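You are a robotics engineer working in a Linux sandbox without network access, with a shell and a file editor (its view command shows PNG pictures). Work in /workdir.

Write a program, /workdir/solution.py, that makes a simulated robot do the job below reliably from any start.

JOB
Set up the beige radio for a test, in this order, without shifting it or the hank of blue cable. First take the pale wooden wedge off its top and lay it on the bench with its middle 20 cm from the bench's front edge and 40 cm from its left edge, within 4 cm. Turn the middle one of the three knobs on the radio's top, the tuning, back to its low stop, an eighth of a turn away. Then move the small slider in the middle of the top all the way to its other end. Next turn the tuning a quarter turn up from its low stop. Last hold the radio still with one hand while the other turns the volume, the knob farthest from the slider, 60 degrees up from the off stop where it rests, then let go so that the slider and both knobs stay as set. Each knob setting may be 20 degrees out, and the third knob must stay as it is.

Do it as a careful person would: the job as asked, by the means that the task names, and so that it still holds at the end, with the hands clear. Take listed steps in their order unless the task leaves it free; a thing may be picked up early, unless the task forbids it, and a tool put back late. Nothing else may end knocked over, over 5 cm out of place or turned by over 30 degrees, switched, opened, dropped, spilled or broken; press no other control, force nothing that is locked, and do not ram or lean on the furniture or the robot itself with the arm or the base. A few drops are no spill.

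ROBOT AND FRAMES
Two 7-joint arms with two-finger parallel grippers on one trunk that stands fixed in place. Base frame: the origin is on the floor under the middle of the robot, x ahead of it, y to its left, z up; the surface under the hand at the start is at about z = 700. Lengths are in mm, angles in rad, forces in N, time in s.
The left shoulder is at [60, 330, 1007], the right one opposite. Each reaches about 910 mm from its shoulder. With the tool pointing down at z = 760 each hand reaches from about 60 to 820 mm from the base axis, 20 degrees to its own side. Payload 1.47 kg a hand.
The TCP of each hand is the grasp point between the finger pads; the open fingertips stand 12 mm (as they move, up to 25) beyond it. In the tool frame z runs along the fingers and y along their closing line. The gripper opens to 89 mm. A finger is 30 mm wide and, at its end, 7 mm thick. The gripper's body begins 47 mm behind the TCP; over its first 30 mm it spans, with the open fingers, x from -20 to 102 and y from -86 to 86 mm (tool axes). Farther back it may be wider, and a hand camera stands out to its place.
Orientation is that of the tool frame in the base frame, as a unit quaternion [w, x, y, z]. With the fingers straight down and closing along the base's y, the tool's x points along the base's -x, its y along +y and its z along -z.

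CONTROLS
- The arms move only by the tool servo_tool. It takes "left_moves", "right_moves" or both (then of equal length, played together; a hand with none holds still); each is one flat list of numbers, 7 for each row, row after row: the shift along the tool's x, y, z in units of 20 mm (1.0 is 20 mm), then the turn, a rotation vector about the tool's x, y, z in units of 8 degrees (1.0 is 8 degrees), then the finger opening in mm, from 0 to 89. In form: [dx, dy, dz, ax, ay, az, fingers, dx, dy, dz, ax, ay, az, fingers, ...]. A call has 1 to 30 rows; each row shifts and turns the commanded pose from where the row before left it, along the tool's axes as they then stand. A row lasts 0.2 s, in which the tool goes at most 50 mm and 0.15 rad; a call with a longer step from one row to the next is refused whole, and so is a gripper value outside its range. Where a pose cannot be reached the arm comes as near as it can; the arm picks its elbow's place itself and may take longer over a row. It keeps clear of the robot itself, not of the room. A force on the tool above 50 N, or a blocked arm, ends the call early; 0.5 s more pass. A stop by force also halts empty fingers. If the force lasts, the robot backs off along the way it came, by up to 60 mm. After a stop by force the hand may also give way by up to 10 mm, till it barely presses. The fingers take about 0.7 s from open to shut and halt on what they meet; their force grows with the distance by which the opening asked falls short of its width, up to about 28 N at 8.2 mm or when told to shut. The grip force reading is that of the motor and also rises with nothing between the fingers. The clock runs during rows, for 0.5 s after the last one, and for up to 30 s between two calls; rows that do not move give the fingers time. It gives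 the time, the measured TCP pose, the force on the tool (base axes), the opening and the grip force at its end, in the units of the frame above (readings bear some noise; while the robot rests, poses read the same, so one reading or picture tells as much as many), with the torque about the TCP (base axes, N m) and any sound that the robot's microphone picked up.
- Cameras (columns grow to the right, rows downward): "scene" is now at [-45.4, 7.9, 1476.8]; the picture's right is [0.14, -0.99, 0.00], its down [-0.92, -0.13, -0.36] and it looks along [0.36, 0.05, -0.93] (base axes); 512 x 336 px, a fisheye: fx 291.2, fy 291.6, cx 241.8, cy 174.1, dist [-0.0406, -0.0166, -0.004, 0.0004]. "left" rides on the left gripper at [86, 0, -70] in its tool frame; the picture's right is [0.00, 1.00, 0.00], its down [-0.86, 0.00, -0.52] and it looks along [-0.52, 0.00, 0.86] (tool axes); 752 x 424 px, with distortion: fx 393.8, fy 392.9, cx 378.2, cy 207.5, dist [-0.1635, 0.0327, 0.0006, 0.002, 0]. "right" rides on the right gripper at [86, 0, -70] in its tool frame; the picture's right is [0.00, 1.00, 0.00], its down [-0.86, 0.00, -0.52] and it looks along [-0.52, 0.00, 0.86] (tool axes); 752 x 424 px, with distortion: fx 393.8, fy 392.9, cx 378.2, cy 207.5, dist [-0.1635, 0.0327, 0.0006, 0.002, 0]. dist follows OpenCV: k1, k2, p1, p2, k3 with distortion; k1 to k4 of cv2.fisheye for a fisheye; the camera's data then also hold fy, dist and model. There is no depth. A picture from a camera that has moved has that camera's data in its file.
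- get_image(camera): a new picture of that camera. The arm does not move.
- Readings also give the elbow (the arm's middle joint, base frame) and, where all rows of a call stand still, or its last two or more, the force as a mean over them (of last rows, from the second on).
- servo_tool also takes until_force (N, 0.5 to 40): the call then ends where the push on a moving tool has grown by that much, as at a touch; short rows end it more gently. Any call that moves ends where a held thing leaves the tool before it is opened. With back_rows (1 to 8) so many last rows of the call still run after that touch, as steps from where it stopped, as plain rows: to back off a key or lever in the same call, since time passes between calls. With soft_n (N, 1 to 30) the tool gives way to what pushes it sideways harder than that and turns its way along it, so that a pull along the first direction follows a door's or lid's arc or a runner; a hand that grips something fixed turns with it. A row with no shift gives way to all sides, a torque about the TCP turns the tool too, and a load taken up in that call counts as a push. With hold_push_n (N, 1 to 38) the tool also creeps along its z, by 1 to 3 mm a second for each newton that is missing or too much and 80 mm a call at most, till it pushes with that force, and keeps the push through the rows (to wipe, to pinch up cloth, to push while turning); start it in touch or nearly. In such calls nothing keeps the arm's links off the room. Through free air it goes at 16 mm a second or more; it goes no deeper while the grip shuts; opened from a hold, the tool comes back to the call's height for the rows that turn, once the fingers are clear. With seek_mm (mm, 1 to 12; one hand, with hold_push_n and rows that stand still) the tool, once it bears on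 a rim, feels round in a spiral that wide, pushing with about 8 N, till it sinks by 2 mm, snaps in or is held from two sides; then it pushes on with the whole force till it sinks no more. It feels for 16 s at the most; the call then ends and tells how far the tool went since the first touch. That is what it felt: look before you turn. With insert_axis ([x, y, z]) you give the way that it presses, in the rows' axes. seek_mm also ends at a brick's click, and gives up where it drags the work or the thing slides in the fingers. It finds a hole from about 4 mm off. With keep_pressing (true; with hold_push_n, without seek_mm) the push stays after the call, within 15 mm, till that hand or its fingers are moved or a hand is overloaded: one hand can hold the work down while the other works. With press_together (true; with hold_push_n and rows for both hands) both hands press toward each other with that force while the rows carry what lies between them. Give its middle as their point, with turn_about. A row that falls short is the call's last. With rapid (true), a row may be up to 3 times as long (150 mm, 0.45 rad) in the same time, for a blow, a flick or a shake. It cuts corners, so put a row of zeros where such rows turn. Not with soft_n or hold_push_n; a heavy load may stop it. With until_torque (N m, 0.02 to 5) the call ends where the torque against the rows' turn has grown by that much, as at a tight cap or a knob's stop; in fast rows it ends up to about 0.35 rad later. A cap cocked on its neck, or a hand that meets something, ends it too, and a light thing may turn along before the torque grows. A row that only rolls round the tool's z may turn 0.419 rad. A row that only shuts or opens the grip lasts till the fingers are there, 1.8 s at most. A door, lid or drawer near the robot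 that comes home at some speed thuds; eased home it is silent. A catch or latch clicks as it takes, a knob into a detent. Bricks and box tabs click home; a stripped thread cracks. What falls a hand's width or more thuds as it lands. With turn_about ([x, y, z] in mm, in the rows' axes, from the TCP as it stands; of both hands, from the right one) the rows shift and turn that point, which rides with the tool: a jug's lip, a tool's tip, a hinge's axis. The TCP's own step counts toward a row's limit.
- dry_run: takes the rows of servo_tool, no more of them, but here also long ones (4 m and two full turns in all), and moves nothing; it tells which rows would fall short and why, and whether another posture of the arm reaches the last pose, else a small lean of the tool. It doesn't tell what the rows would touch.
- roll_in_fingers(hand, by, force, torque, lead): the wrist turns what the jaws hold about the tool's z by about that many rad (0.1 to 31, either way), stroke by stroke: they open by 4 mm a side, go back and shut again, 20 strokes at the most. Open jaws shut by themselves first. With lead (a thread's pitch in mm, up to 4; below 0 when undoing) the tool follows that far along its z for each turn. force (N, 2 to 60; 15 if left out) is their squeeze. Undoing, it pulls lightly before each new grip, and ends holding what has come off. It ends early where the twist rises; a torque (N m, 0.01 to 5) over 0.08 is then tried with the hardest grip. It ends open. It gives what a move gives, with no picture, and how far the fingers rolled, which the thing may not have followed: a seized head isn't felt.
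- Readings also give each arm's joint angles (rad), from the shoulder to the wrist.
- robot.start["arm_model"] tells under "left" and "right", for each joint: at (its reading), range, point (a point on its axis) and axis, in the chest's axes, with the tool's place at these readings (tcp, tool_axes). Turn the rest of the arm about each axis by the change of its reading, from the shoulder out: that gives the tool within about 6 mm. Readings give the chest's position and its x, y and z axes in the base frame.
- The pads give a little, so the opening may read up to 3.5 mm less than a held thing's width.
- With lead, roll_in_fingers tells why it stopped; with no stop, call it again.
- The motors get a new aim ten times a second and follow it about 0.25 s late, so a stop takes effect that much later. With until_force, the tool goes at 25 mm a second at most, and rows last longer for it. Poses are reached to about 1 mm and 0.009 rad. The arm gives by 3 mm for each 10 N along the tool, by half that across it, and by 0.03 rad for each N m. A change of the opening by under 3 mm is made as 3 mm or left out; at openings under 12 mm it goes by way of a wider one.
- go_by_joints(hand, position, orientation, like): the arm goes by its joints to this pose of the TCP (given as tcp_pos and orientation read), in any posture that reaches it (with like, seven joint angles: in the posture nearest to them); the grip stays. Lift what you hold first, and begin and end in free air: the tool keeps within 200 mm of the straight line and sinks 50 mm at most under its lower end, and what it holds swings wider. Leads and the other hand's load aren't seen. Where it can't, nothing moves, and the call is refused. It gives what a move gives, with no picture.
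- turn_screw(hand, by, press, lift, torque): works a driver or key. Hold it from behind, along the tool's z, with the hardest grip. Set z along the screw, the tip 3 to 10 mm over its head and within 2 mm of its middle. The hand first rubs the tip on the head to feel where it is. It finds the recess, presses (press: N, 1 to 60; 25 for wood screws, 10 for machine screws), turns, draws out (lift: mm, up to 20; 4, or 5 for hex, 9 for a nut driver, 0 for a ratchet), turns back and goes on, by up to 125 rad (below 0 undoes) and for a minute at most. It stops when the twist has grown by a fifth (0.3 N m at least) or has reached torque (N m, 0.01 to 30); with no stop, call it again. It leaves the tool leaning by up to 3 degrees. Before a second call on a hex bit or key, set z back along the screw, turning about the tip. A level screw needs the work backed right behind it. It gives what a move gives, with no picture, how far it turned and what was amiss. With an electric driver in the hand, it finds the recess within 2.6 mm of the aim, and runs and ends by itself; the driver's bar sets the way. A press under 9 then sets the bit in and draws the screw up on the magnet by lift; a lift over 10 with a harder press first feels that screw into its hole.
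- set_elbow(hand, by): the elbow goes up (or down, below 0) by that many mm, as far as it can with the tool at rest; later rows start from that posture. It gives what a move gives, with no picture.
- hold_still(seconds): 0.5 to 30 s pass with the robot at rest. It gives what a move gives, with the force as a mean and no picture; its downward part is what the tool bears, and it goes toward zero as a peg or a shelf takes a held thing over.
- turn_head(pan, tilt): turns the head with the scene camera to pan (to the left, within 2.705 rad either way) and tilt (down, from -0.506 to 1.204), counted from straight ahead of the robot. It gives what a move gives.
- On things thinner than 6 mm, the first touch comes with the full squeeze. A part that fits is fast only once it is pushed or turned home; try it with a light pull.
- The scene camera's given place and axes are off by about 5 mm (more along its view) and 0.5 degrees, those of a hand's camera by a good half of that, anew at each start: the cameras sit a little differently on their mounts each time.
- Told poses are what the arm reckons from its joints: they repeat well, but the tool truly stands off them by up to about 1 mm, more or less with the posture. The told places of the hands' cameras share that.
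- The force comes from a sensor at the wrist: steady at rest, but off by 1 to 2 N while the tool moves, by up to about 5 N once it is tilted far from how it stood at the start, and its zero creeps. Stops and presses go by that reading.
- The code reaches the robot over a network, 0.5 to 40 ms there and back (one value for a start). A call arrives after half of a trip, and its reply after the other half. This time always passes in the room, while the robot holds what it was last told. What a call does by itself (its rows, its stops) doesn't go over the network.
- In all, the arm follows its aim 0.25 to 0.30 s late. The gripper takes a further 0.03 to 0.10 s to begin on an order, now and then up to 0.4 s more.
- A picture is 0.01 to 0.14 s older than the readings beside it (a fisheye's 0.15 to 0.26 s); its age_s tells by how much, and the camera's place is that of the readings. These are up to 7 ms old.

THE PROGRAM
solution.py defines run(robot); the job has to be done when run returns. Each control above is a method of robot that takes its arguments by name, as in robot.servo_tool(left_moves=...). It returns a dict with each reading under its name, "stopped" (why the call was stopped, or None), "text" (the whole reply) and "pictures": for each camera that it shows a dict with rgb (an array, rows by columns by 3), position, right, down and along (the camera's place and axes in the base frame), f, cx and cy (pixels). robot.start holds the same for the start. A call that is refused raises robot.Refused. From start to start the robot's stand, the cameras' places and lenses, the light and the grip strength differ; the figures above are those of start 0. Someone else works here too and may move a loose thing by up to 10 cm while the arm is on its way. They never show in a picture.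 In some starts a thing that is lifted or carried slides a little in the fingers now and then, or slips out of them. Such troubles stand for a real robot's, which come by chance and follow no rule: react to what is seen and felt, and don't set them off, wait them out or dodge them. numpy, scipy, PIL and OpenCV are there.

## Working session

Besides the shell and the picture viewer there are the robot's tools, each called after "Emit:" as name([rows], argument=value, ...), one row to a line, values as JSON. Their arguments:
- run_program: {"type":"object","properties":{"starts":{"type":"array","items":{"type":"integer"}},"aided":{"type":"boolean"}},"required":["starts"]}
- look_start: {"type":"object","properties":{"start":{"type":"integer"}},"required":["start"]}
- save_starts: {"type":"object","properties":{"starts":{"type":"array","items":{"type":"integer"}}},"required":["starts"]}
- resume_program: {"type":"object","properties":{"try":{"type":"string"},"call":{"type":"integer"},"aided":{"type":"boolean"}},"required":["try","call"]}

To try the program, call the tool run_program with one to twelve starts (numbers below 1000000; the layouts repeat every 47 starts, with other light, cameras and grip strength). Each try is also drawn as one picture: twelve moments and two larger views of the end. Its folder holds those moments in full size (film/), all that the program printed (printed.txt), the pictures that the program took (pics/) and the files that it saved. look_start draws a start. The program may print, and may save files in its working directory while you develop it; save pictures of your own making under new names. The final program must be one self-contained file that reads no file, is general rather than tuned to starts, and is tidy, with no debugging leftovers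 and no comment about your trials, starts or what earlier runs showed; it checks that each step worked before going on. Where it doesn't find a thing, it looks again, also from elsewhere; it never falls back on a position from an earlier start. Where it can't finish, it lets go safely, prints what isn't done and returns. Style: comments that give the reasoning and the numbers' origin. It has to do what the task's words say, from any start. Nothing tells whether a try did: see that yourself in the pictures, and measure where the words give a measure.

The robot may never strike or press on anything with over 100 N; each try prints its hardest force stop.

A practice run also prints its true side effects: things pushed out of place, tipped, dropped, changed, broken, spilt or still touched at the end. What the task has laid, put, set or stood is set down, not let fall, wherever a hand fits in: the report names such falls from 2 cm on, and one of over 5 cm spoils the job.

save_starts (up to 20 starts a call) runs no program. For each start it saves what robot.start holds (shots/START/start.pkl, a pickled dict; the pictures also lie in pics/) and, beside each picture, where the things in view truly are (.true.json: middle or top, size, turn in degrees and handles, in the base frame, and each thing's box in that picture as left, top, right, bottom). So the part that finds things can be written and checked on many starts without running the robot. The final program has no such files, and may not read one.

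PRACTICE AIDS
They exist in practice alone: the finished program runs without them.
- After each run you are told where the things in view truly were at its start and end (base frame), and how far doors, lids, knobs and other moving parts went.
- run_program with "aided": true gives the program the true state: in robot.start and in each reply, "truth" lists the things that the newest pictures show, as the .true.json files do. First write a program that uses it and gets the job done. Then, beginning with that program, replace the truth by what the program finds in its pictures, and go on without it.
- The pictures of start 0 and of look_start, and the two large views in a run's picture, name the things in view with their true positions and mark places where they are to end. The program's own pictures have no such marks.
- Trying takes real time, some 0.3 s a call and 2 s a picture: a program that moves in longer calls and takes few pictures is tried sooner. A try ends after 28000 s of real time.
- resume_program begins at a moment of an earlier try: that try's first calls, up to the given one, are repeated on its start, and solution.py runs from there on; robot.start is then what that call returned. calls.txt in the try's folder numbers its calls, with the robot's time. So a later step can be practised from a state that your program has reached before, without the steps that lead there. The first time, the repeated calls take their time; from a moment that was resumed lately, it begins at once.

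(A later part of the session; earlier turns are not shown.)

Emit:
run_program(starts=[0,1,3,4,5,6,7,8,9,10,11,12], aided=true)

```text
start 0: the program ran to its end; ended at 46 s after 40 calls; force stops 0; side effects: none; picture: runs/008_start0/film.png
truly, at the start (base frame, mm): pale wooden wedge middle [716.0, 100.0, 806.0], turned -90.0 degrees; repair bench top top [665.0, -102.0, 700.0], turned -90.0 degrees; radio tuning knob middle [691.0, -17.0, 806.0], turned to 45.0 degrees (shut 0.0, open 270.0); radio mode slider middle [690.0, 45.0, 803.0], slid to 0.0 (shut 0.0, open 12.0); portable radio middle [715.0, 46.0, 756.0], turned -90.0 degrees; radio volume knob middle [691.0, -40.0, 806.0], turned to 0.0 degrees (shut 0.0, open 270.0)
truly, at the end (base frame, mm): pale wooden wedge middle [512.0, 122.0, 706.0], turned -65.0 degrees; repair bench top top [665.0, -102.0, 700.0], turned -90.0 degrees; radio tuning knob middle [690.0, -17.0, 806.0], turned to 45.0 degrees (shut 0.0, open 270.0); radio mode slider middle [690.0, 45.0, 803.0], slid to 0.0 (shut 0.0, open 12.0); portable radio middle [715.0, 46.0, 756.0], turned -90.0 degrees; radio volume knob middle [690.0, -40.0, 806.0], turned to 25.0 degrees (shut 0.0, open 270.0); radio tone knob middle [690.0, 6.0, 806.0], turned to 0.0 degrees (shut 0.0, open 270.0); blue cable hank middle [782.0, 106.0, 762.0], turned -90.0 degrees; amplifier board middle [706.0, -153.0, 766.0], turned -90.0 degrees; blue amplifier lead middle [751.0, -141.0, 754.0]; small transformer middle [818.0, -157.0, 763.0], turned -132.0 degrees; three-inch woofer middle [749.0, -206.0, 767.0], turned -78.0 degrees; square speaker box middle [755.0, -197.0, 726.0], turned -90.0 degrees; terminal tag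 middle [714.0, -232.0, 751.0], turned -40.0 degrees; new four-inch woofer middle [660.0, 300.0, 724.0], turned -90.0 degrees; red crocodile clip middle [832.0, -196.0, 753.0], turned 118.0 degrees
truly, parts that move: radio tuning knob turns from 0 (shut) to 270 (open) degrees: 45 at the start, 45 to 45 on the way, 45 at the end; radio mode slider slides from 0 (shut) to 12 (open) mm: 0 at the start, 0 to 0 on the way, 0 at the end; radio volume knob turns from 0 (shut) to 270 (open) degrees: 0 at the start, 0 to 25 on the way, 25 at the end; radio tone knob turns from 0 (shut) to 270 (open) degrees: 0 at the start, 0 to 0 on the way, 0 at the end; left bench drawer slides from 0 (shut) to 280 (open) mm: 0 at the start, 0 to 0 on the way, 0 at the end
06.0, 762.0], -90.0, 0)}
 r t=29.3 p [502.2 117.7 736.5] err [0.44 1.4  0.06] ang [0.03 0.09 0.16] F [1.8, 1.3, 0.1] T [-0.13, 0.18, -0.04] gap 58.0 27.8 stop None 
 r t=31.3 p [502.  117.2 726.3] err [0.24 0.9  5.86] ang [0.03 0.09 0.16] F [1.9, 1.6, 0.9] T [-0.15, 0.2, -0.05] gap 58.0 27.9 stop stopped in row 7 (right hand): the force on the tool changed by as much as was asked; the commanded pose now lies on the row's line, as far along as the tool got 
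grip r t=33.4 p [502.2 116.1 726.1] err [ 0.2 -1.1 -0.2] ang [0. 0. 0.] F [1.91, 1.48, 0.36] T [-0.14, 0.19, -0.05] gap 74.8 0.0 stop None 
 r t=34.5 p [501.6 116.5 786.4] err [-0.4 -0.7  0.1] ang [0. 0. 0.] F [1.9, 1.6, 0.0] T [-0.14, 0.16, -0.06] gap 74.8 0.0 stop None 
 r t=35.9 p [466.1  98.4 852.7] err [-0.1  -1.32 -0.03] ang [ 0.04 -0.15 -0.06] F [1.3, 0.7, -0.2] T [-0.08, 0.14, 0.0] gap 88.8 0.0 stop None 
  pic w5 {'tuning': 45.0, 'mode': 0.0, 'volume': 0.0, 'tone': 0.0} [715.0, 46.0, 756.0]
w5 {'pale wooden wedge': ([512.0, 122.0, 706.0], -65.0, 0), 'portable radio': ([715.0, 46.0, 756.0], -90.0, 0), 'blue cable hank': ([783.0, 106.0, 762.0], -90.0, 0)}
 r t=37.2 p [529.9  32.1 920.1] err [-0.8 -0.9  0.1] ang [ 0.07 -0.15 -0.16] F [1.0, 1.1, 0.0] T [-0.14, 0.12, -0.05] gap 88.8 0.0 stop None 
jump right 40.0 [-0.72  0.53  0.17] [-0.503, 0.784, 0.932, 1.836, 0.216, 0.36, -1.283] None
  pic k0 {'tuning': 45.0, 'mode': 0.0, 'volume': 0.0, 'tone': 0.0} [715.0, 46.0, 756.0]
k0 {'pale wooden wedge': ([512.0, 122.0, 706.0], -65.0, 0), 'portable radio': ([715.0, 46.0, 756.0], -90.0, 0), 'blue cable hank': ([783.0, 106.0, 762.0], -90.0, 0)}
 r t=41.1 p [688.7 -23.1 858.2] err [ 0.4   0.49 -0.03] ang [0.01 0.08 0.03] F [0.9, 1.2, -0.5] T [-0.07, 0.08, 0.05] gap 21.6 0.1 stop None 
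  pic k1 {'tuning': 45.0, 'mode': 0.0, 'volume': 0.0, 'tone': 0.0} [715.0, 46.0, 756.0]
k1 {'pale wooden wedge': ([512.0, 122.0, 706.0], -65.0, 0), 'portable radio': ([715.0, 46.0, 756.0], -90.0, 0), 'blue cable hank': ([783.0, 106.0, 762.0], -90.0, 0)}
 r t=42.7 p [688.  -23.6 908.5] err [-0.3  -0.01  0.27] ang [0.01 0.08 0.03] F [0.9, 1.2, -0.7] T [-0.06, 0.08, 0.05] gap 88.8 0.1 stop None 
jump right 45.5 [0.25 0.4  0.28] [1.18, 0.698, -0.667, 1.74, 0.045, 0.342, 0.703] None
  pic s0 {'tuning': 45.0, 'mode': 0.0, 'volume': 25.0, 'tone': 0.0} [715.0, 46.0, 756.0]
s0 {'pale wooden wedge': ([512.0, 122.0, 706.0], -65.0, 0), 'portable radio': ([715.0, 46.0, 756.0], -90.0, 0), 'blue cable hank': ([782.0, 106.0, 762.0], -90.0, 0)}

start 1: the program ran to its end; ended at 46 s after 40 calls; force stops 0; side effects: none; picture: runs/008_start1/film.png
truly, at the start (base frame, mm): pale wooden wedge middle [766.0, 0.0, 806.0], turned -90.0 degrees; repair bench top top [715.0, -202.0, 700.0], turned -90.0 degrees; radio tuning knob middle [741.0, -117.0, 806.0], turned to 45.0 degrees (shut 0.0, open 270.0); radio mode slider middle [740.0, -55.0, 803.0], slid to 0.0 (shut 0.0, open 12.0); portable radio middle [765.0, -54.0, 756.0], turned -90.0 degrees; radio volume knob middle [741.0, -140.0, 806.0], turned to 0.0 degrees (shut 0.0, open 270.0)
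truly, at the end (base frame, mm): pale wooden wedge middle [561.0, 21.0, 706.0], turned -65.0 degrees; repair bench top top [715.0, -202.0, 700.0], turned -90.0 degrees; radio tuning knob middle [740.0, -116.0, 806.0], turned to 45.0 degrees (shut 0.0, open 270.0); radio mode slider middle [739.0, -54.0, 803.0], slid to 0.0 (shut 0.0, open 12.0); portable radio middle [764.0, -54.0, 756.0], turned -90.0 degrees; radio volume knob middle [740.0, -139.0, 806.0], turned to 60.3 degrees (shut 0.0, open 270.0); radio tone knob middle [740.0, -93.0, 806.0], turned to 0.0 degrees (shut 0.0, open 270.0); blue cable hank middle [832.0, 6.0, 762.0], turned -90.0 degrees; amplifier board middle [756.0, -253.0, 766.0], turned -90.0 degrees; blue amplifier lead middle [801.0, -241.0, 754.0]; small transformer middle [868.0, -257.0, 763.0], turned -132.0 degrees; three-inch woofer middle [799.0, -306.0, 767.0], turned -78.0 degrees; square speaker box middle [805.0, -297.0, 726.0], turned -90.0 degrees; small dusty driver middle [951.0, -189.0, 775.0], turned -130.0 degrees; terminal tag middle [764.0, -332.0, 751.0], turned -40.0 degrees; new four-inch woofer middle [710.0, 200.0, 724.0], turned -90.0 degrees
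truly, parts that move: radio tuning knob turns from 0 (shut) to 270 (open) degrees: 45 at the start, 45 to 45 on the way, 45 at the end; radio mode slider slides from 0 (shut) to 12 (open) mm: 0 at the start, 0 to 0 on the way, 0 at the end; radio volume knob turns from 0 (shut) to 270 (open) degrees: 0 at the start, 0 to 60.3 on the way, 60.3 at the end; radio tone knob turns from 0 (shut) to 270 (open) degrees: 0 at the start, 0 to 0 on the way, 0 at the end; left bench drawer slides from 0 (shut) to 280 (open) mm: 0 at the start, 0 to 0 on the way, 0 at the end; right bench drawer slides from 0 (shut) to 280 (open) mm: 0 at the start, 0 to 0 on the way, 0 at the end
51.2  16.4 736.2] err [-0.56  0.1  -0.24] ang [-0.02  0.13 -0.26] F [-0.3, -0.5, -1.7] T [0.13, -0.21, 0.02] gap 58.0 28.2 stop None 
 r t=34.0 p [552.   16.7 725.7] err [0.24 0.4  5.26] ang [-0.02  0.13 -0.26] F [-0.3, -0.6, -0.9] T [0.13, -0.19, 0.02] gap 58.0 28.3 stop stopped in row 8 (right hand): the force on the tool changed by as much as was asked; the commanded pose now lies on the row's line, as far along as the tool got 
grip r t=35.3 p [552.   16.7 725.7] err [0. 0. 0.] ang [0. 0. 0.] F [-0.26, -0.45, -1.3] T [0.09, -0.17, 0.01] gap 74.8 0.0 stop None 
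 r t=36.4 p [551.1  16.1 785.8] err [-0.9 -0.6  0.1] ang [ 0.11 -0.03  0.32] F [-0.1, -0.8, -0.9] T [0.11, -0.13, 0.07] gap 74.8 0.0 stop None 
 r t=37.5 p [514.2  -0.2 851.4] err [-2.    0.08 -1.33] ang [ 0.27 -0.36  0.13] F [-0.3, 0.0, -1.3] T [0.05, -0.1, -0.01] gap 88.8 0.1 stop None 
  pic w5 {'tuning': 45.0, 'mode': 0.0, 'volume': 0.0, 'tone': 0.0} [765.0, -54.0, 756.0]
w5 {'pale wooden wedge': ([561.0, 21.0, 706.0], -65.0, 0), 'portable radio': ([765.0, -54.0, 756.0], -90.0, 0), 'blue cable hank': ([833.0, 6.0, 762.0], -90.0, 0)}
 r t=38.8 p [580.3 -67.4 920.3] err [-0.4 -0.4  0.3] ang [-0.13 -0.19  0.12] F [-0.3, -0.5, -1.0] T [0.08, -0.12, 0.01] gap 88.8 0.0 stop None 
jump right 41.3 [-0.12 -0.07  0.17] [-0.578, 0.845, 0.852, 1.635, 0.25, 0.588, -1.433] None
  pic k0 {'tuning': 45.0, 'mode': 0.0, 'volume': 0.0, 'tone': 0.0} [765.0, -54.0, 756.0]
k0 {'pale wooden wedge': ([561.0, 21.0, 706.0], -65.0, 0), 'portable radio': ([765.0, -54.0, 756.0], -90.0, 0), 'blue cable hank': ([833.0, 6.0, 762.0], -90.0, 0)}
 r t=42.5 p [ 738.1 -123.4  857.8] err [-0.2   0.19 -0.43] ang [ 0.15 -0.13  0.04] F [-0.2, 0.0, -0.8] T [0.08, -0.05, -0.02] gap 21.6 0.0 stop None 
  pic k1 {'tuning': 45.0, 'mode': 0.0, 'volume': 0.0, 'tone': 0.0} [765.0, -54.0, 756.0]
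k1 {'pale wooden wedge': ([561.0, 21.0, 706.0], -65.0, 0), 'portable radio': ([765.0, -54.0, 756.0], -90.0, 0), 'blue cable hank': ([833.0, 6.0, 762.0], -90.0, 0)}
 r t=43.5 p [ 737.9 -124.2  908. ] err [-0.4  -0.61 -0.23] ang [-0.16  0.02 -0.19] F [0.0, -0.3, -1.2] T [0.13, -0.05, 0.0] gap 88.3 0.0 stop None 
jump right 46.2 [-0.15 -0.1   0.38] [0.946, 0.648, -0.583, 1.799, 0.134, 0.239, 0.431] None
  pic s0 {'tuning': 45.0, 'mode': 0.0, 'volume': 60.3, 'tone': 0.0} [764.0, -54.0, 756.0]
s0 {'pale wooden wedge': ([561.0, 21.0, 706.0], -65.0, 0), 'portable radio': ([764.0, -54.0, 756.0], -90.0, 0), 'blue cable hank': ([832.0, 6.0, 762.0], -90.0, 0)}

start 3: the program ran to its end; ended at 45 s after 40 calls; force stops 0; side effects: none; picture: runs/008_start3/film.png
truly, at the start (base frame, mm): pale wooden wedge middle [816.0, 50.0, 806.0], turned -90.0 degrees; repair bench top top [765.0, -152.0, 700.0], turned -90.0 degrees; radio tuning knob middle [791.0, -67.0, 806.0], turned to 45.0 degrees (shut 0.0, open 270.0); radio mode slider middle [790.0, -5.0, 803.0], slid to 0.0 (shut 0.0, open 12.0); portable radio middle [815.0, -4.0, 756.0], turned -90.0 degrees; radio volume knob middle [791.0, -90.0, 806.0], turned to 0.0 degrees (shut 0.0, open 270.0)
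truly, at the end (base frame, mm): pale wooden wedge middle [611.0, 71.0, 706.0], turned -65.0 degrees; repair bench top top [765.0, -152.0, 700.0], turned -90.0 degrees; radio tuning knob middle [787.0, -68.0, 806.0], turned to 97.5 degrees (shut 0.0, open 270.0); radio mode slider middle [787.0, -6.0, 803.0], slid to 0.0 (shut 0.0, open 12.0); portable radio middle [812.0, -6.0, 756.0], turned -91.0 degrees; radio volume knob middle [786.0, -91.0, 806.0], turned to 0.0 degrees (shut 0.0, open 270.0); radio tone knob middle [787.0, -45.0, 806.0], turned to 0.0 degrees (shut 0.0, open 270.0); blue cable hank middle [880.0, 54.0, 762.0], turned -91.0 degrees; amplifier board middle [806.0, -203.0, 766.0], turned -90.0 degrees; blue amplifier lead middle [851.0, -191.0, 754.0]; small transformer middle [918.0, -207.0, 763.0], turned -132.0 degrees; three-inch woofer middle [849.0, -256.0, 767.0], turned -78.0 degrees; square speaker box middle [855.0, -247.0, 726.0], turned -90.0 degrees; terminal tag middle [814.0, -282.0, 751.0], turned -40.0 degrees; new four-inch woofer middle [760.0, 250.0, 724.0], turned -90.0 degrees; red crocodile clip middle [932.0, -246.0, 753.0], turned 118.0 degrees
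truly, parts that move: radio tuning knob turns from 0 (shut) to 270 (open) degrees: 45 at the start, 45 to 97.5 on the way, 97.5 at the end; radio mode slider slides from 0 (shut) to 12 (open) mm: 0 at the start, 0 to 0 on the way, 0 at the end; radio volume knob turns from 0 (shut) to 270 (open) degrees: 0 at the start, 0 to 0 on the way, 0 at the end; radio tone knob turns from 0 (shut) to 270 (open) degrees: 0 at the start, 0 to 0 on the way, 0 at the end; left bench drawer slides from 0 (shut) to 280 (open) mm: 0 at the start, 0 to 0 on the way, 0 at the end; right bench drawer slides from 0 (shut) to 280 (open) mm: 0 at the start, 0 to 0 on the way, 0 at the end
56.0, 762.0], -90.0, 0)}
 r t=28.6 p [601.2  66.6 736.4] err [-0.56  0.3  -0.04] ang [ 0.03 -0.12 -0.01] F [1.2, 0.7, -0.2] T [-0.05, 0.1, -0.01] gap 58.0 23.7 stop None 
 r t=30.7 p [601.4  66.5 726. ] err [-0.36  0.2   5.56] ang [ 0.04 -0.17  0.01] F [1.3, 1.0, 0.1] T [-0.04, 0.09, -0.02] gap 58.0 24.0 stop stopped in row 8 (right hand): the force on the tool changed by as much as was asked; the commanded pose now lies on the row's line, as far along as the tool got 
grip r t=32.0 p [601.4  66.5 726. ] err [0. 0. 0.] ang [0. 0. 0.] F [1.35, 0.77, -0.12] T [-0.05, 0.09, -0.01] gap 75.2 0.0 stop None 
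 r t=33.2 p [601.7  66.  786.2] err [ 0.3 -0.5  0.2] ang [0. 0. 0.] F [1.2, 0.6, -0.1] T [-0.05, 0.1, 0.0] gap 75.2 0.1 stop None 
 r t=34.3 p [566.6  49.8 852.1] err [ 0.4   0.08 -0.63] ang [-0.28 -0.08 -0.28] F [1.2, 0.6, 0.1] T [-0.08, 0.16, 0.0] gap 88.7 0.1 stop None 
  pic w5 {'tuning': 45.0, 'mode': 0.0, 'volume': 0.0, 'tone': 0.0} [815.0, -4.0, 756.0]
w5 {'pale wooden wedge': ([611.0, 71.0, 706.0], -65.0, 0), 'portable radio': ([815.0, -4.0, 756.0], -90.0, 0), 'blue cable hank': ([883.0, 56.0, 762.0], -90.0, 0)}
 r t=36.3 p [630.9 -15.9 920.1] err [0.2 1.1 0.1] ang [-0.22  0.16 -0.23] F [0.7, 0.3, -0.1] T [-0.03, 0.09, 0.0] gap 88.7 0.0 stop None 
jump right 38.8 [-0.12 -0.07  0.37] [-0.387, 1.016, 0.824, 1.328, 0.084, 0.649, -1.267] None
  pic k0 {'tuning': 45.0, 'mode': 0.0, 'volume': 0.0, 'tone': 0.0} [815.0, -4.0, 756.0]
k0 {'pale wooden wedge': ([611.0, 71.0, 706.0], -65.0, 0), 'portable radio': ([815.0, -4.0, 756.0], -90.0, 0), 'blue cable hank': ([883.0, 56.0, 762.0], -90.0, 0)}
 r t=40.8 p [788.1 -73.9 858. ] err [-0.2  -0.31 -0.23] ang [0.21 0.16 0.16] F [0.8, 1.3, -0.6] T [-0.08, 0.06, 0.03] gap 21.7 0.0 stop None 
  pic k1 {'tuning': 45.0, 'mode': 0.0, 'volume': 0.0, 'tone': 0.0} [815.0, -4.0, 756.0]
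k1 {'pale wooden wedge': ([611.0, 71.0, 706.0], -65.0, 0), 'portable radio': ([815.0, -4.0, 756.0], -90.0, 0), 'blue cable hank': ([883.0, 56.0, 762.0], -90.0, 0)}
 r t=42.0 p [787.8 -73.6 908.1] err [-0.5  -0.01 -0.13] ang [-0.02 -0.07 -0.04] F [0.7, 1.5, -0.5] T [-0.09, 0.06, 0.01] gap 88.7 0.1 stop None 
jump right 44.5 [ 0.75 -0.3  -0.22] [0.899, 0.871, -0.583, 1.421, 0.23, 0.422, 0.431] None
  pic s0 {'tuning': 97.5, 'mode': 0.0, 'volume': 0.0, 'tone': 0.0} [812.0, -6.0, 756.0]
s0 {'pale wooden wedge': ([611.0, 71.0, 706.0], -65.0, 0), 'portable radio': ([812.0, -6.0, 756.0], -91.0, 0), 'blue cable hank': ([880.0, 54.0, 762.0], -91.0, 0)}

start 4: the program ran to its end; ended at 46 s after 40 calls; force stops 0; side effects: none; picture: runs/008_start4/film.png
truly, at the start (base frame, mm): pale wooden wedge middle [766.0, 50.0, 806.0], turned -90.0 degrees; repair bench top top [715.0, -152.0, 700.0], turned -90.0 degrees; radio tuning knob middle [741.0, -67.0, 806.0], turned to 45.0 degrees (shut 0.0, open 270.0); radio mode slider middle [740.0, -5.0, 803.0], slid to 0.0 (shut 0.0, open 12.0); portable radio middle [765.0, -5.0, 756.0], turned -90.0 degrees; radio volume knob middle [741.0, -90.0, 806.0], turned to 0.0 degrees (shut 0.0, open 270.0); radio tone knob middle [741.0, -44.0, 806.0], turned to 0.0 degrees (shut 0.0, open 270.0)
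truly, at the end (base frame, mm): pale wooden wedge middle [561.0, 71.0, 706.0], turned -65.0 degrees; repair bench top top [715.0, -152.0, 700.0], turned -90.0 degrees; radio tuning knob middle [740.0, -67.0, 806.0], turned to 45.0 degrees (shut 0.0, open 270.0); radio mode slider middle [739.0, -5.0, 803.0], slid to 0.0 (shut 0.0, open 12.0); portable radio middle [764.0, -4.0, 756.0], turned -90.0 degrees; radio volume knob middle [740.0, -90.0, 806.0], turned to 28.7 degrees (shut 0.0, open 270.0); radio tone knob middle [740.0, -44.0, 806.0], turned to 0.0 degrees (shut 0.0, open 270.0); blue cable hank middle [832.0, 56.0, 762.0], turned -90.0 degrees; amplifier board middle [756.0, -203.0, 766.0], turned -90.0 degrees; blue amplifier lead middle [801.0, -191.0, 754.0]; small transformer middle [868.0, -208.0, 763.0], turned -132.0 degrees; three-inch woofer middle [799.0, -256.0, 767.0], turned -78.0 degrees; square speaker box middle [805.0, -247.0, 726.0], turned -90.0 degrees; small dusty driver middle [951.0, -139.0, 775.0], turned -130.0 degrees; terminal tag middle [764.0, -282.0, 751.0], turned -40.0 degrees; new four-inch woofer middle [710.0, 250.0, 724.0], turned -90.0 degrees
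truly, parts that move: radio tuning knob turns from 0 (shut) to 270 (open) degrees: 45 at the start, 45 to 45 on the way, 45 at the end; radio mode slider slides from 0 (shut) to 12 (open) mm: 0 at the start, 0 to 0 on the way, 0 at the end; radio volume knob turns from 0 (shut) to 270 (open) degrees: 0 at the start, 0 to 28.7 on the way, 28.7 at the end; radio tone knob turns from 0 (shut) to 270 (open) degrees: 0 at the start, 0 to 0 on the way, 0 at the end; left bench drawer slides from 0 (shut) to 280 (open) mm: 0 at the start, 0 to 0 on the way, 0 at the end
-90.0, 0)}
 r t=29.9 p [551.5  65.3 737. ] err [-0.26 -1.    0.56] ang [ 0.14  0.12 -0.03] F [0.6, 0.2, 1.5] T [-0.07, 0.21, -0.01] gap 58.1 27.8 stop None 
 r t=32.0 p [551.8  66.3 725.7] err [0.04 0.   5.26] ang [ 0.18  0.18 -0.16] F [0.3, 0.4, 2.2] T [-0.12, 0.18, -0.06] gap 58.1 27.7 stop stopped in row 8 (right hand): the force on the tool changed by as much as was asked; the commanded pose now lies on the row's line, as far along as the tool got 
grip r t=33.3 p [551.8  66.3 725.7] err [0. 0. 0.] ang [0. 0. 0.] F [0.38, 0.5, 1.67] T [-0.1, 0.19, -0.06] gap 74.9 0.0 stop None 
 r t=34.2 p [551.5  66.2 785.7] err [-0.3 -0.1  0. ] ang [-0.15 -0.03  0.05] F [0.4, 0.4, 1.4] T [-0.09, 0.18, -0.05] gap 74.9 0.0 stop None 
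 r t=36.2 p [515.8  50.6 852.8] err [-0.4   0.88  0.07] ang [-0.17 -0.2  -0.12] F [0.1, 0.0, 1.1] T [-0.03, 0.08, -0.02] gap 88.9 0.1 stop None 
  pic w5 {'tuning': 45.0, 'mode': 0.0, 'volume': 0.0, 'tone': 0.0} [765.0, -5.0, 756.0]
w5 {'pale wooden wedge': ([561.0, 71.0, 706.0], -65.0, 0), 'portable radio': ([765.0, -5.0, 756.0], -90.0, 0), 'blue cable hank': ([833.0, 56.0, 762.0], -90.0, 0)}
 r t=37.5 p [579.8 -15.2 920.9] err [-0.9  1.8  0.9] ang [-0.23 -0.1  -0.01] F [0.1, 0.3, 1.0] T [-0.06, 0.08, -0.04] gap 88.9 0.1 stop None 
jump right 40.1 [-0.32  1.63 -0.23] [-0.492, 0.871, 0.862, 1.621, 0.192, 0.524, -1.337] None
  pic k0 {'tuning': 45.0, 'mode': 0.0, 'volume': 0.0, 'tone': 0.0} [765.0, -5.0, 756.0]
k0 {'pale wooden wedge': ([561.0, 71.0, 706.0], -65.0, 0), 'portable radio': ([765.0, -5.0, 756.0], -90.0, 0), 'blue cable hank': ([833.0, 56.0, 762.0], -90.0, 0)}
 r t=41.5 p [737.7 -73.2 858. ] err [-0.6   0.39 -0.23] ang [ 0.17  0.19 -0.11] F [0.3, 0.7, 0.8] T [-0.14, 0.05, -0.01] gap 21.7 0.1 stop None 
  pic k1 {'tuning': 45.0, 'mode': 0.0, 'volume': 0.0, 'tone': 0.0} [765.0, -5.0, 756.0]
k1 {'pale wooden wedge': ([561.0, 71.0, 706.0], -65.0, 0), 'portable radio': ([765.0, -5.0, 756.0], -90.0, 0), 'blue cable hank': ([833.0, 56.0, 762.0], -90.0, 0)}
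 r t=42.5 p [738.  -72.8 907.8] err [-0.3   0.79 -0.43] ang [-0.18 -0.13 -0.26] F [0.2, 0.7, 1.0] T [-0.17, 0.05, -0.02] gap 88.9 0.1 stop None 
jump right 45.9 [-0.35  0.4  -0.02] [1.091, 0.771, -0.7, 1.667, 0.311, 0.339, 0.403] None
  pic s0 {'tuning': 45.0, 'mode': 0.0, 'volume': 28.7, 'tone': 0.0} [764.0, -4.0, 756.0]
s0 {'pale wooden wedge': ([561.0, 71.0, 706.0], -65.0, 0), 'portable radio': ([764.0, -4.0, 756.0], -90.0, 0), 'blue cable hank': ([832.0, 56.0, 762.0], -90.0, 0)}

start 5: the program ran to its end; ended at 46 s after 40 calls; force stops 0; side effects: none; picture: runs/008_start5/film.png
truly, at the start (base frame, mm): pale wooden wedge middle [716.0, 100.0, 806.0], turned -90.0 degrees; repair bench top top [665.0, -102.0, 700.0], turned -90.0 degrees; radio tuning knob middle [691.0, -17.0, 806.0], turned to 45.0 degrees (shut 0.0, open 270.0); radio mode slider middle [690.0, 45.0, 803.0], slid to 0.0 (shut 0.0, open 12.0); portable radio middle [715.0, 45.0, 756.0], turned -90.0 degrees; radio volume knob middle [691.0, -40.0, 806.0], turned to 0.0 degrees (shut 0.0, open 270.0); new four-inch woofer middle [660.0, 300.0, 724.0], turned -90.0 degrees
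truly, at the end (base frame, mm): pale wooden wedge middle [511.0, 121.0, 706.0], turned -65.0 degrees; repair bench top top [665.0, -102.0, 700.0], turned -90.0 degrees; radio tuning knob middle [691.0, -17.0, 806.0], turned to 45.0 degrees (shut 0.0, open 270.0); radio mode slider middle [690.0, 45.0, 803.0], slid to 0.0 (shut 0.0, open 12.0); portable radio middle [715.0, 45.0, 756.0], turned -90.0 degrees; radio volume knob middle [691.0, -40.0, 806.0], turned to 0.0 degrees (shut 0.0, open 270.0); radio tone knob middle [691.0, 6.0, 806.0], turned to 0.0 degrees (shut 0.0, open 270.0); blue cable hank middle [783.0, 106.0, 762.0], turned -90.0 degrees; amplifier board middle [706.0, -153.0, 766.0], turned -90.0 degrees; blue amplifier lead middle [751.0, -141.0, 754.0]; small transformer middle [818.0, -158.0, 763.0], turned -132.0 degrees; three-inch woofer middle [749.0, -206.0, 767.0], turned -78.0 degrees; square speaker box middle [755.0, -197.0, 726.0], turned -90.0 degrees; terminal tag middle [714.0, -232.0, 751.0], turned -40.0 degrees; new four-inch woofer middle [660.0, 300.0, 724.0], turned -90.0 degrees; red crocodile clip middle [832.0, -196.0, 753.0], turned 118.0 degrees
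truly, parts that move: radio tuning knob turns from 0 (shut) to 270 (open) degrees: 45 at the start, 45 to 45 on the way, 45 at the end; radio mode slider slides from 0 (shut) to 12 (open) mm: 0 at the start, 0 to 0 on the way, 0 at the end; radio volume knob turns from 0 (shut) to 270 (open) degrees: 0 at the start, 0 to 0 on the way, 0 at the end; radio tone knob turns from 0 (shut) to 270 (open) degrees: 0 at the start, 0 to 0 on the way, 0 at the end; left bench drawer slides from 0 (shut) to 280 (open) mm: 0 at the start, 0 to 0 on the way, 0 at the end
-90.0, 0)}
 r t=29.1 p [502.  116.3 736.4] err [ 0.24  0.   -0.04] ang [-0.09 -0.3   0.05] F [-0.2, -0.1, 0.2] T [0.08, -0.01, -0.01] gap 58.0 28.1 stop None 
 r t=31.2 p [501.9 116.8 726.1] err [0.14 0.5  5.66] ang [-0.11 -0.2   0.06] F [0.1, -0.1, 1.0] T [0.09, 0.04, 0.01] gap 58.0 27.4 stop stopped in row 8 (right hand): the force on the tool changed by as much as was asked; the commanded pose now lies on the row's line, as far along as the tool got 
grip r t=32.8 p [501.9 116.9 726.1] err [0.  0.1 0. ] ang [0. 0. 0.] F [-0.1, -0.18, 0.73] T [0.07, 0.06, 0.02] gap 74.8 0.0 stop None 
 r t=33.9 p [501.3 115.9 786.1] err [-0.6 -0.9  0. ] ang [0. 0. 0.] F [-0.3, 0.0, 0.4] T [0.07, -0.01, -0.03] gap 74.8 0.1 stop None 
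 r t=35.1 p [466.   98.8 852.6] err [-0.2  -0.92 -0.13] ang [0.07 0.08 0.1 ] F [-0.2, 0.0, 0.2] T [0.07, -0.01, -0.01] gap 88.7 0.0 stop None 
  pic w5 {'tuning': 45.0, 'mode': 0.0, 'volume': 0.0, 'tone': 0.0} [715.0, 45.0, 756.0]
w5 {'pale wooden wedge': ([511.0, 121.0, 706.0], -65.0, 0), 'portable radio': ([715.0, 45.0, 756.0], -90.0, 0), 'blue cable hank': ([783.0, 106.0, 762.0], -90.0, 0)}
 r t=37.1 p [530.8  33.7 919.7] err [ 0.1  0.7 -0.3] ang [0.08 0.19 0.  ] F [-0.4, 0.2, 0.1] T [0.04, -0.05, -0.04] gap 88.7 0.0 stop None 
jump right 40.0 [ 0.48  0.43 -0.23] [-0.447, 0.744, 0.867, 1.822, 0.36, 0.384, -1.382] None
  pic k0 {'tuning': 45.0, 'mode': 0.0, 'volume': 0.0, 'tone': 0.0} [715.0, 45.0, 756.0]
k0 {'pale wooden wedge': ([511.0, 121.0, 706.0], -65.0, 0), 'portable radio': ([715.0, 45.0, 756.0], -90.0, 0), 'blue cable hank': ([783.0, 106.0, 762.0], -90.0, 0)}
 r t=42.1 p [688.8 -24.1 859.1] err [ 0.5  -0.51  0.87] ang [0.03 0.04 0.09] F [-0.6, 0.3, -0.3] T [0.08, -0.08, -0.1] gap 21.5 0.1 stop None 
  pic k1 {'tuning': 45.0, 'mode': 0.0, 'volume': 0.0, 'tone': 0.0} [715.0, 45.0, 756.0]
k1 {'pale wooden wedge': ([511.0, 121.0, 706.0], -65.0, 0), 'portable radio': ([715.0, 45.0, 756.0], -90.0, 0), 'blue cable hank': ([783.0, 106.0, 762.0], -90.0, 0)}
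 r t=43.1 p [688.3 -24.3 908.5] err [-0.   -0.71  0.27] ang [-0.02 -0.07 -0.04] F [-0.2, 0.0, -0.3] T [0.1, -0.04, -0.06] gap 88.7 0.0 stop None 
jump right 46.1 [-0.05 -0.7  -0.02] [1.176, 0.693, -0.663, 1.749, 0.023, 0.332, 0.719] None
  pic s0 {'tuning': 45.0, 'mode': 0.0, 'volume': 0.0, 'tone': 0.0} [715.0, 45.0, 756.0]
s0 {'pale wooden wedge': ([511.0, 121.0, 706.0], -65.0, 0), 'portable radio': ([715.0, 45.0, 756.0], -90.0, 0), 'blue cable hank': ([783.0, 106.0, 762.0], -90.0, 0)}

start 6: the program ran to its end; ended at 49 s after 40 calls; force stops 0; side effects: none; picture: runs/008_start6/film.png
truly, at the start (base frame, mm): pale wooden wedge middle [766.0, 0.0, 806.0], turned -90.0 degrees; repair bench top top [715.0, -202.0, 700.0], turned -90.0 degrees; radio tuning knob middle [741.0, -117.0, 806.0], turned to 45.0 degrees (shut 0.0, open 270.0); radio mode slider middle [740.0, -55.0, 803.0], slid to 0.0 (shut 0.0, open 12.0); portable radio middle [765.0, -55.0, 756.0], turned -90.0 degrees; radio volume knob middle [741.0, -140.0, 806.0], turned to 0.0 degrees (shut 0.0, open 270.0)
truly, at the end (base frame, mm): pale wooden wedge middle [561.0, 21.0, 706.0], turned -65.0 degrees; repair bench top top [715.0, -202.0, 700.0], turned -90.0 degrees; radio tuning knob middle [741.0, -117.0, 806.0], turned to 45.0 degrees (shut 0.0, open 270.0); radio mode slider middle [740.0, -55.0, 803.0], slid to 0.0 (shut 0.0, open 12.0); portable radio middle [765.0, -55.0, 756.0], turned -90.0 degrees; radio volume knob middle [741.0, -140.0, 806.0], turned to 0.0 degrees (shut 0.0, open 270.0); radio tone knob middle [741.0, -94.0, 806.0], turned to 0.0 degrees (shut 0.0, open 270.0); blue cable hank middle [833.0, 6.0, 762.0], turned -90.0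 degrees; amplifier board middle [756.0, -253.0, 766.0], turned -90.0 degrees; blue amplifier lead middle [801.0, -241.0, 754.0]; small transformer middle [867.0, -258.0, 763.0], turned -132.0 degrees; three-inch woofer middle [799.0, -306.0, 767.0], turned -78.0 degrees; square speaker box middle [805.0, -297.0, 726.0], turned -90.0 degrees; terminal tag middle [764.0, -332.0, 751.0], turned -40.0 degrees; new four-inch woofer middle [710.0, 200.0, 724.0], turned -90.0 degrees; red crocodile clip middle [882.0, -296.0, 753.0], turned 118.0 degrees
truly, parts that move: radio tuning knob turns from 0 (shut) to 270 (open) degrees: 45 at the start, 45 to 45 on the way, 45 at the end; radio mode slider slides from 0 (shut) to 12 (open) mm: 0 at the start, 0 to 0 on the way, 0 at the end; radio volume knob turns from 0 (shut) to 270 (open) degrees: 0 at the start, 0 to 0 on the way, 0 at the end; radio tone knob turns from 0 (shut) to 270 (open) degrees: 0 at the start, 0 to 0 on the way, 0 at the end; left bench drawer slides from 0 (shut) to 280 (open) mm: 0 at the start, 0 to 0 on the way, 0 at the end; right bench drawer slides from 0 (shut) to 280 (open) mm: 0 at the start, 0 to 0 on the way, 0 at the end
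t=32.5 p [551.6  16.2 736.2] err [-0.16 -0.1  -0.24] ang [ 0.12 -0.26 -0.1 ] F [0.2, 0.3, 0.3] T [-0.04, 0.05, -0.03] gap 58.0 28.3 stop None 
 r t=34.5 p [552.4  16.  725.9] err [ 0.64 -0.3   5.46] ang [ 0.12 -0.26 -0.1 ] F [0.4, 0.0, 0.8] T [-0.02, 0.05, 0.03] gap 58.0 27.8 stop stopped in row 8 (right hand): the force on the tool changed by as much as was asked; the commanded pose now lies on the row's line, as far along as the tool got 
grip r t=35.9 p [551.1  16.  725.7] err [-1.3  0.  -0.2] ang [0.1  0.02 0.05] F [0.4, -0.16, 0.38] T [0.0, 0.07, 0.05] gap 74.9 0.0 stop None 
 r t=37.0 p [551.5  16.3 785.9] err [-0.9  0.3  0. ] ang [-0.23  0.32  0.06] F [0.5, 0.1, 0.3] T [-0.03, 0.08, 0.01] gap 74.9 0.0 stop None 
 r t=38.3 p [517.2  -1.  853.5] err [ 1.   -0.72  0.77] ang [-0.07  0.16  0.07] F [1.3, -0.7, 0.9] T [0.04, 0.2, 0.08] gap 88.7 0.1 stop None 
  pic w5 {'tuning': 45.0, 'mode': 0.0, 'volume': 0.0, 'tone': 0.0} [765.0, -55.0, 756.0]
w5 {'pale wooden wedge': ([561.0, 21.0, 706.0], -65.0, 0), 'portable radio': ([765.0, -55.0, 756.0], -90.0, 0), 'blue cable hank': ([833.0, 6.0, 762.0], -90.0, 0)}
 r t=40.3 p [580.6 -65.2 919.6] err [-0.1  1.8 -0.4] ang [-0.08  0.41  0.31] F [0.5, 0.1, 0.1] T [-0.01, 0.07, 0.01] gap 88.7 0.1 stop None 
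jump right 42.8 [-0.32  0.63 -0.03] [-0.571, 0.84, 0.843, 1.637, 0.269, 0.586, -1.447] None
  pic k0 {'tuning': 45.0, 'mode': 0.0, 'volume': 0.0, 'tone': 0.0} [765.0, -55.0, 756.0]
k0 {'pale wooden wedge': ([561.0, 21.0, 706.0], -65.0, 0), 'portable radio': ([765.0, -55.0, 756.0], -90.0, 0), 'blue cable hank': ([833.0, 6.0, 762.0], -90.0, 0)}
 r t=44.8 p [ 738.8 -123.8  858.8] err [ 0.5  -0.21  0.57] ang [ 0.14 -0.01  0.18] F [0.8, 0.5, 0.2] T [-0.07, 0.08, 0.06] gap 21.7 0.1 stop None 
  pic k1 {'tuning': 45.0, 'mode': 0.0, 'volume': 0.0, 'tone': 0.0} [765.0, -55.0, 756.0]
k1 {'pale wooden wedge': ([561.0, 21.0, 706.0], -65.0, 0), 'portable radio': ([765.0, -55.0, 756.0], -90.0, 0), 'blue cable hank': ([833.0, 6.0, 762.0], -90.0, 0)}
 r t=45.8 p [ 738.6 -124.3  908.2] err [ 0.3  -0.71 -0.03] ang [0.26 0.01 0.28] F [0.5, 0.0, -0.3] T [0.03, 0.05, 0.06] gap 88.3 0.0 stop None 
jump right 48.6 [-0.35  0.2  -0.22] [0.937, 0.644, -0.572, 1.803, 0.115, 0.234, 0.449] None
  pic s0 {'tuning': 45.0, 'mode': 0.0, 'volume': 0.0, 'tone': 0.0} [765.0, -55.0, 756.0]
s0 {'pale wooden wedge': ([561.0, 21.0, 706.0], -65.0, 0), 'portable radio': ([765.0, -55.0, 756.0], -90.0, 0), 'blue cable hank': ([833.0, 6.0, 762.0], -90.0, 0)}

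start 7: the program ran to its end; ended at 46 s after 40 calls; force stops 0; side effects: none; picture: runs/008_start7/film.png
truly, at the start (base frame, mm): pale wooden wedge middle [716.0, 50.0, 806.0], turned -90.0 degrees; repair bench top top [665.0, -152.0, 700.0], turned -90.0 degrees; radio tuning knob middle [691.0, -67.0, 806.0], turned to 45.0 degrees (shut 0.0, open 270.0); radio mode slider middle [690.0, -5.0, 803.0], slid to 0.0 (shut 0.0, open 12.0); portable radio middle [715.0, -5.0, 756.0], turned -90.0 degrees; radio volume knob middle [691.0, -90.0, 806.0], turned to 0.0 degrees (shut 0.0, open 270.0); radio tone knob middle [691.0, -44.0, 806.0], turned to 0.0 degrees (shut 0.0, open 270.0); amplifier board middle [706.0, -203.0, 766.0], turned -90.0 degrees; terminal tag middle [714.0, -282.0, 751.0], turned -40.0 degrees; three-inch woofer middle [749.0, -256.0, 767.0], turned -78.0 degrees
truly, at the end (base frame, mm): pale wooden wedge middle [512.0, 70.0, 706.0], turned -65.0 degrees; repair bench top top [665.0, -152.0, 700.0], turned -90.0 degrees; radio tuning knob middle [691.0, -67.0, 806.0], turned to 45.0 degrees (shut 0.0, open 270.0); radio mode slider middle [690.0, -5.0, 803.0], slid to 0.0 (shut 0.0, open 12.0); portable radio middle [715.0, -5.0, 756.0], turned -90.0 degrees; radio volume knob middle [691.0, -90.0, 806.0], turned to 0.0 degrees (shut 0.0, open 270.0); radio tone knob middle [691.0, -44.0, 806.0], turned to 0.0 degrees (shut 0.0, open 270.0); blue cable hank middle [783.0, 56.0, 762.0], turned -90.0 degrees; amplifier board middle [706.0, -203.0, 766.0], turned -90.0 degrees; blue amplifier lead middle [751.0, -191.0, 754.0]; small transformer middle [818.0, -208.0, 763.0], turned -132.0 degrees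; three-inch woofer middle [749.0, -256.0, 767.0], turned -78.0 degrees; square speaker box middle [755.0, -247.0, 726.0], turned -90.0 degrees; small dusty driver middle [901.0, -139.0, 775.0], turned -130.0 degrees; terminal tag middle [714.0, -282.0, 751.0], turned -40.0 degrees; new four-inch woofer middle [660.0, 250.0, 724.0], turned -90.0 degrees
truly, parts that move: radio tuning knob turns from 0 (shut) to 270 (open) degrees: 45 at the start, 45 to 45 on the way, 45 at the end; radio mode slider slides from 0 (shut) to 12 (open) mm: 0 at the start, 0 to 0 on the way, 0 at the end; radio volume knob turns from 0 (shut) to 270 (open) degrees: 0 at the start, 0 to 0 on the way, 0 at the end; radio tone knob turns from 0 (shut) to 270 (open) degrees: 0 at the start, 0 to 0 on the way, 0 at the end; left bench drawer slides from 0 (shut) to 280 (open) mm: 0 at the start, 0 to 0 on the way, 0 at the end
.0, 0)}
 r t=28.8 p [500.7  67.  736.2] err [-1.06  0.7  -0.24] ang [ 0.27 -0.22 -0.15] F [0.2, 0.4, -0.3] T [0.02, -0.06, -0.03] gap 58.0 21.7 stop None 
 r t=30.8 p [502.1  66.2 726. ] err [ 0.34 -0.1   5.56] ang [ 0.13 -0.09 -0.21] F [-0.3, 0.5, 0.5] T [0.0, -0.07, -0.05] gap 58.0 21.6 stop stopped in row 7 (right hand): the force on the tool changed by as much as was asked; the commanded pose now lies on the row's line, as far along as the tool got 
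grip r t=32.1 p [502.1  66.2 726. ] err [0. 0. 0.] ang [0. 0. 0.] F [-0.06, 0.4, -0.05] T [0.02, -0.09, -0.05] gap 75.2 0.1 stop None 
 r t=33.0 p [501.1  65.9 785.5] err [-1.  -0.3 -0.5] ang [0. 0. 0.] F [-0.1, -0.1, 0.0] T [0.06, -0.05, 0.01] gap 75.2 0.1 stop None 
 r t=34.9 p [466.3  50.8 852.9] err [0.1  1.08 0.17] ang [-0.08 -0.07  0.27] F [0.0, 0.1, -0.1] T [0.02, -0.04, -0.01] gap 88.8 0.1 stop None 
  pic w5 {'tuning': 45.0, 'mode': 0.0, 'volume': 0.0, 'tone': 0.0} [715.0, -5.0, 756.0]
w5 {'pale wooden wedge': ([512.0, 70.0, 706.0], -65.0, 0), 'portable radio': ([715.0, -5.0, 756.0], -90.0, 0), 'blue cable hank': ([783.0, 56.0, 762.0], -90.0, 0)}
 r t=36.8 p [530.2 -14.9 920. ] err [-0.5  2.1  0. ] ang [-0.08 -0.1   0.3 ] F [0.0, 0.4, -0.3] T [-0.01, -0.05, -0.04] gap 88.8 0.0 stop None 
jump right 39.9 [-0.62  0.53  0.27] [-0.616, 0.757, 0.948, 1.869, 0.286, 0.421, -1.398] None
  pic k0 {'tuning': 45.0, 'mode': 0.0, 'volume': 0.0, 'tone': 0.0} [715.0, -5.0, 756.0]
k0 {'pale wooden wedge': ([512.0, 70.0, 706.0], -65.0, 0), 'portable radio': ([715.0, -5.0, 756.0], -90.0, 0), 'blue cable hank': ([783.0, 56.0, 762.0], -90.0, 0)}
 r t=41.0 p [687.5 -72.6 857.4] err [-0.8   0.99 -0.83] ang [-0.06 -0.28  0.05] F [-0.1, 0.6, 0.0] T [-0.02, -0.05, -0.03] gap 21.6 0.1 stop None 
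  pic k1 {'tuning': 45.0, 'mode': 0.0, 'volume': 0.0, 'tone': 0.0} [715.0, -5.0, 756.0]
k1 {'pale wooden wedge': ([512.0, 70.0, 706.0], -65.0, 0), 'portable radio': ([715.0, -5.0, 756.0], -90.0, 0), 'blue cable hank': ([783.0, 56.0, 762.0], -90.0, 0)}
 r t=42.7 p [688.  -73.6 907.9] err [-0.3  -0.01 -0.33] ang [-0.05 -0.22 -0.1 ] F [0.2, 0.7, -0.2] T [-0.01, -0.02, 0.01] gap 88.8 0.0 stop None 
jump right 45.7 [-0.05 -0.4  -0.52] [1.264, 0.679, -0.792, 1.876, 0.314, 0.265, 0.431] None
  pic s0 {'tuning': 45.0, 'mode': 0.0, 'volume': 0.0, 'tone': 0.0} [715.0, -5.0, 756.0]
s0 {'pale wooden wedge': ([512.0, 70.0, 706.0], -65.0, 0), 'portable radio': ([715.0, -5.0, 756.0], -90.0, 0), 'blue cable hank': ([783.0, 56.0, 762.0], -90.0, 0)}

start 8: the program ran to its end; ended at 46 s after 40 calls; force stops 0; side effects: none; picture: runs/008_start8/film.png
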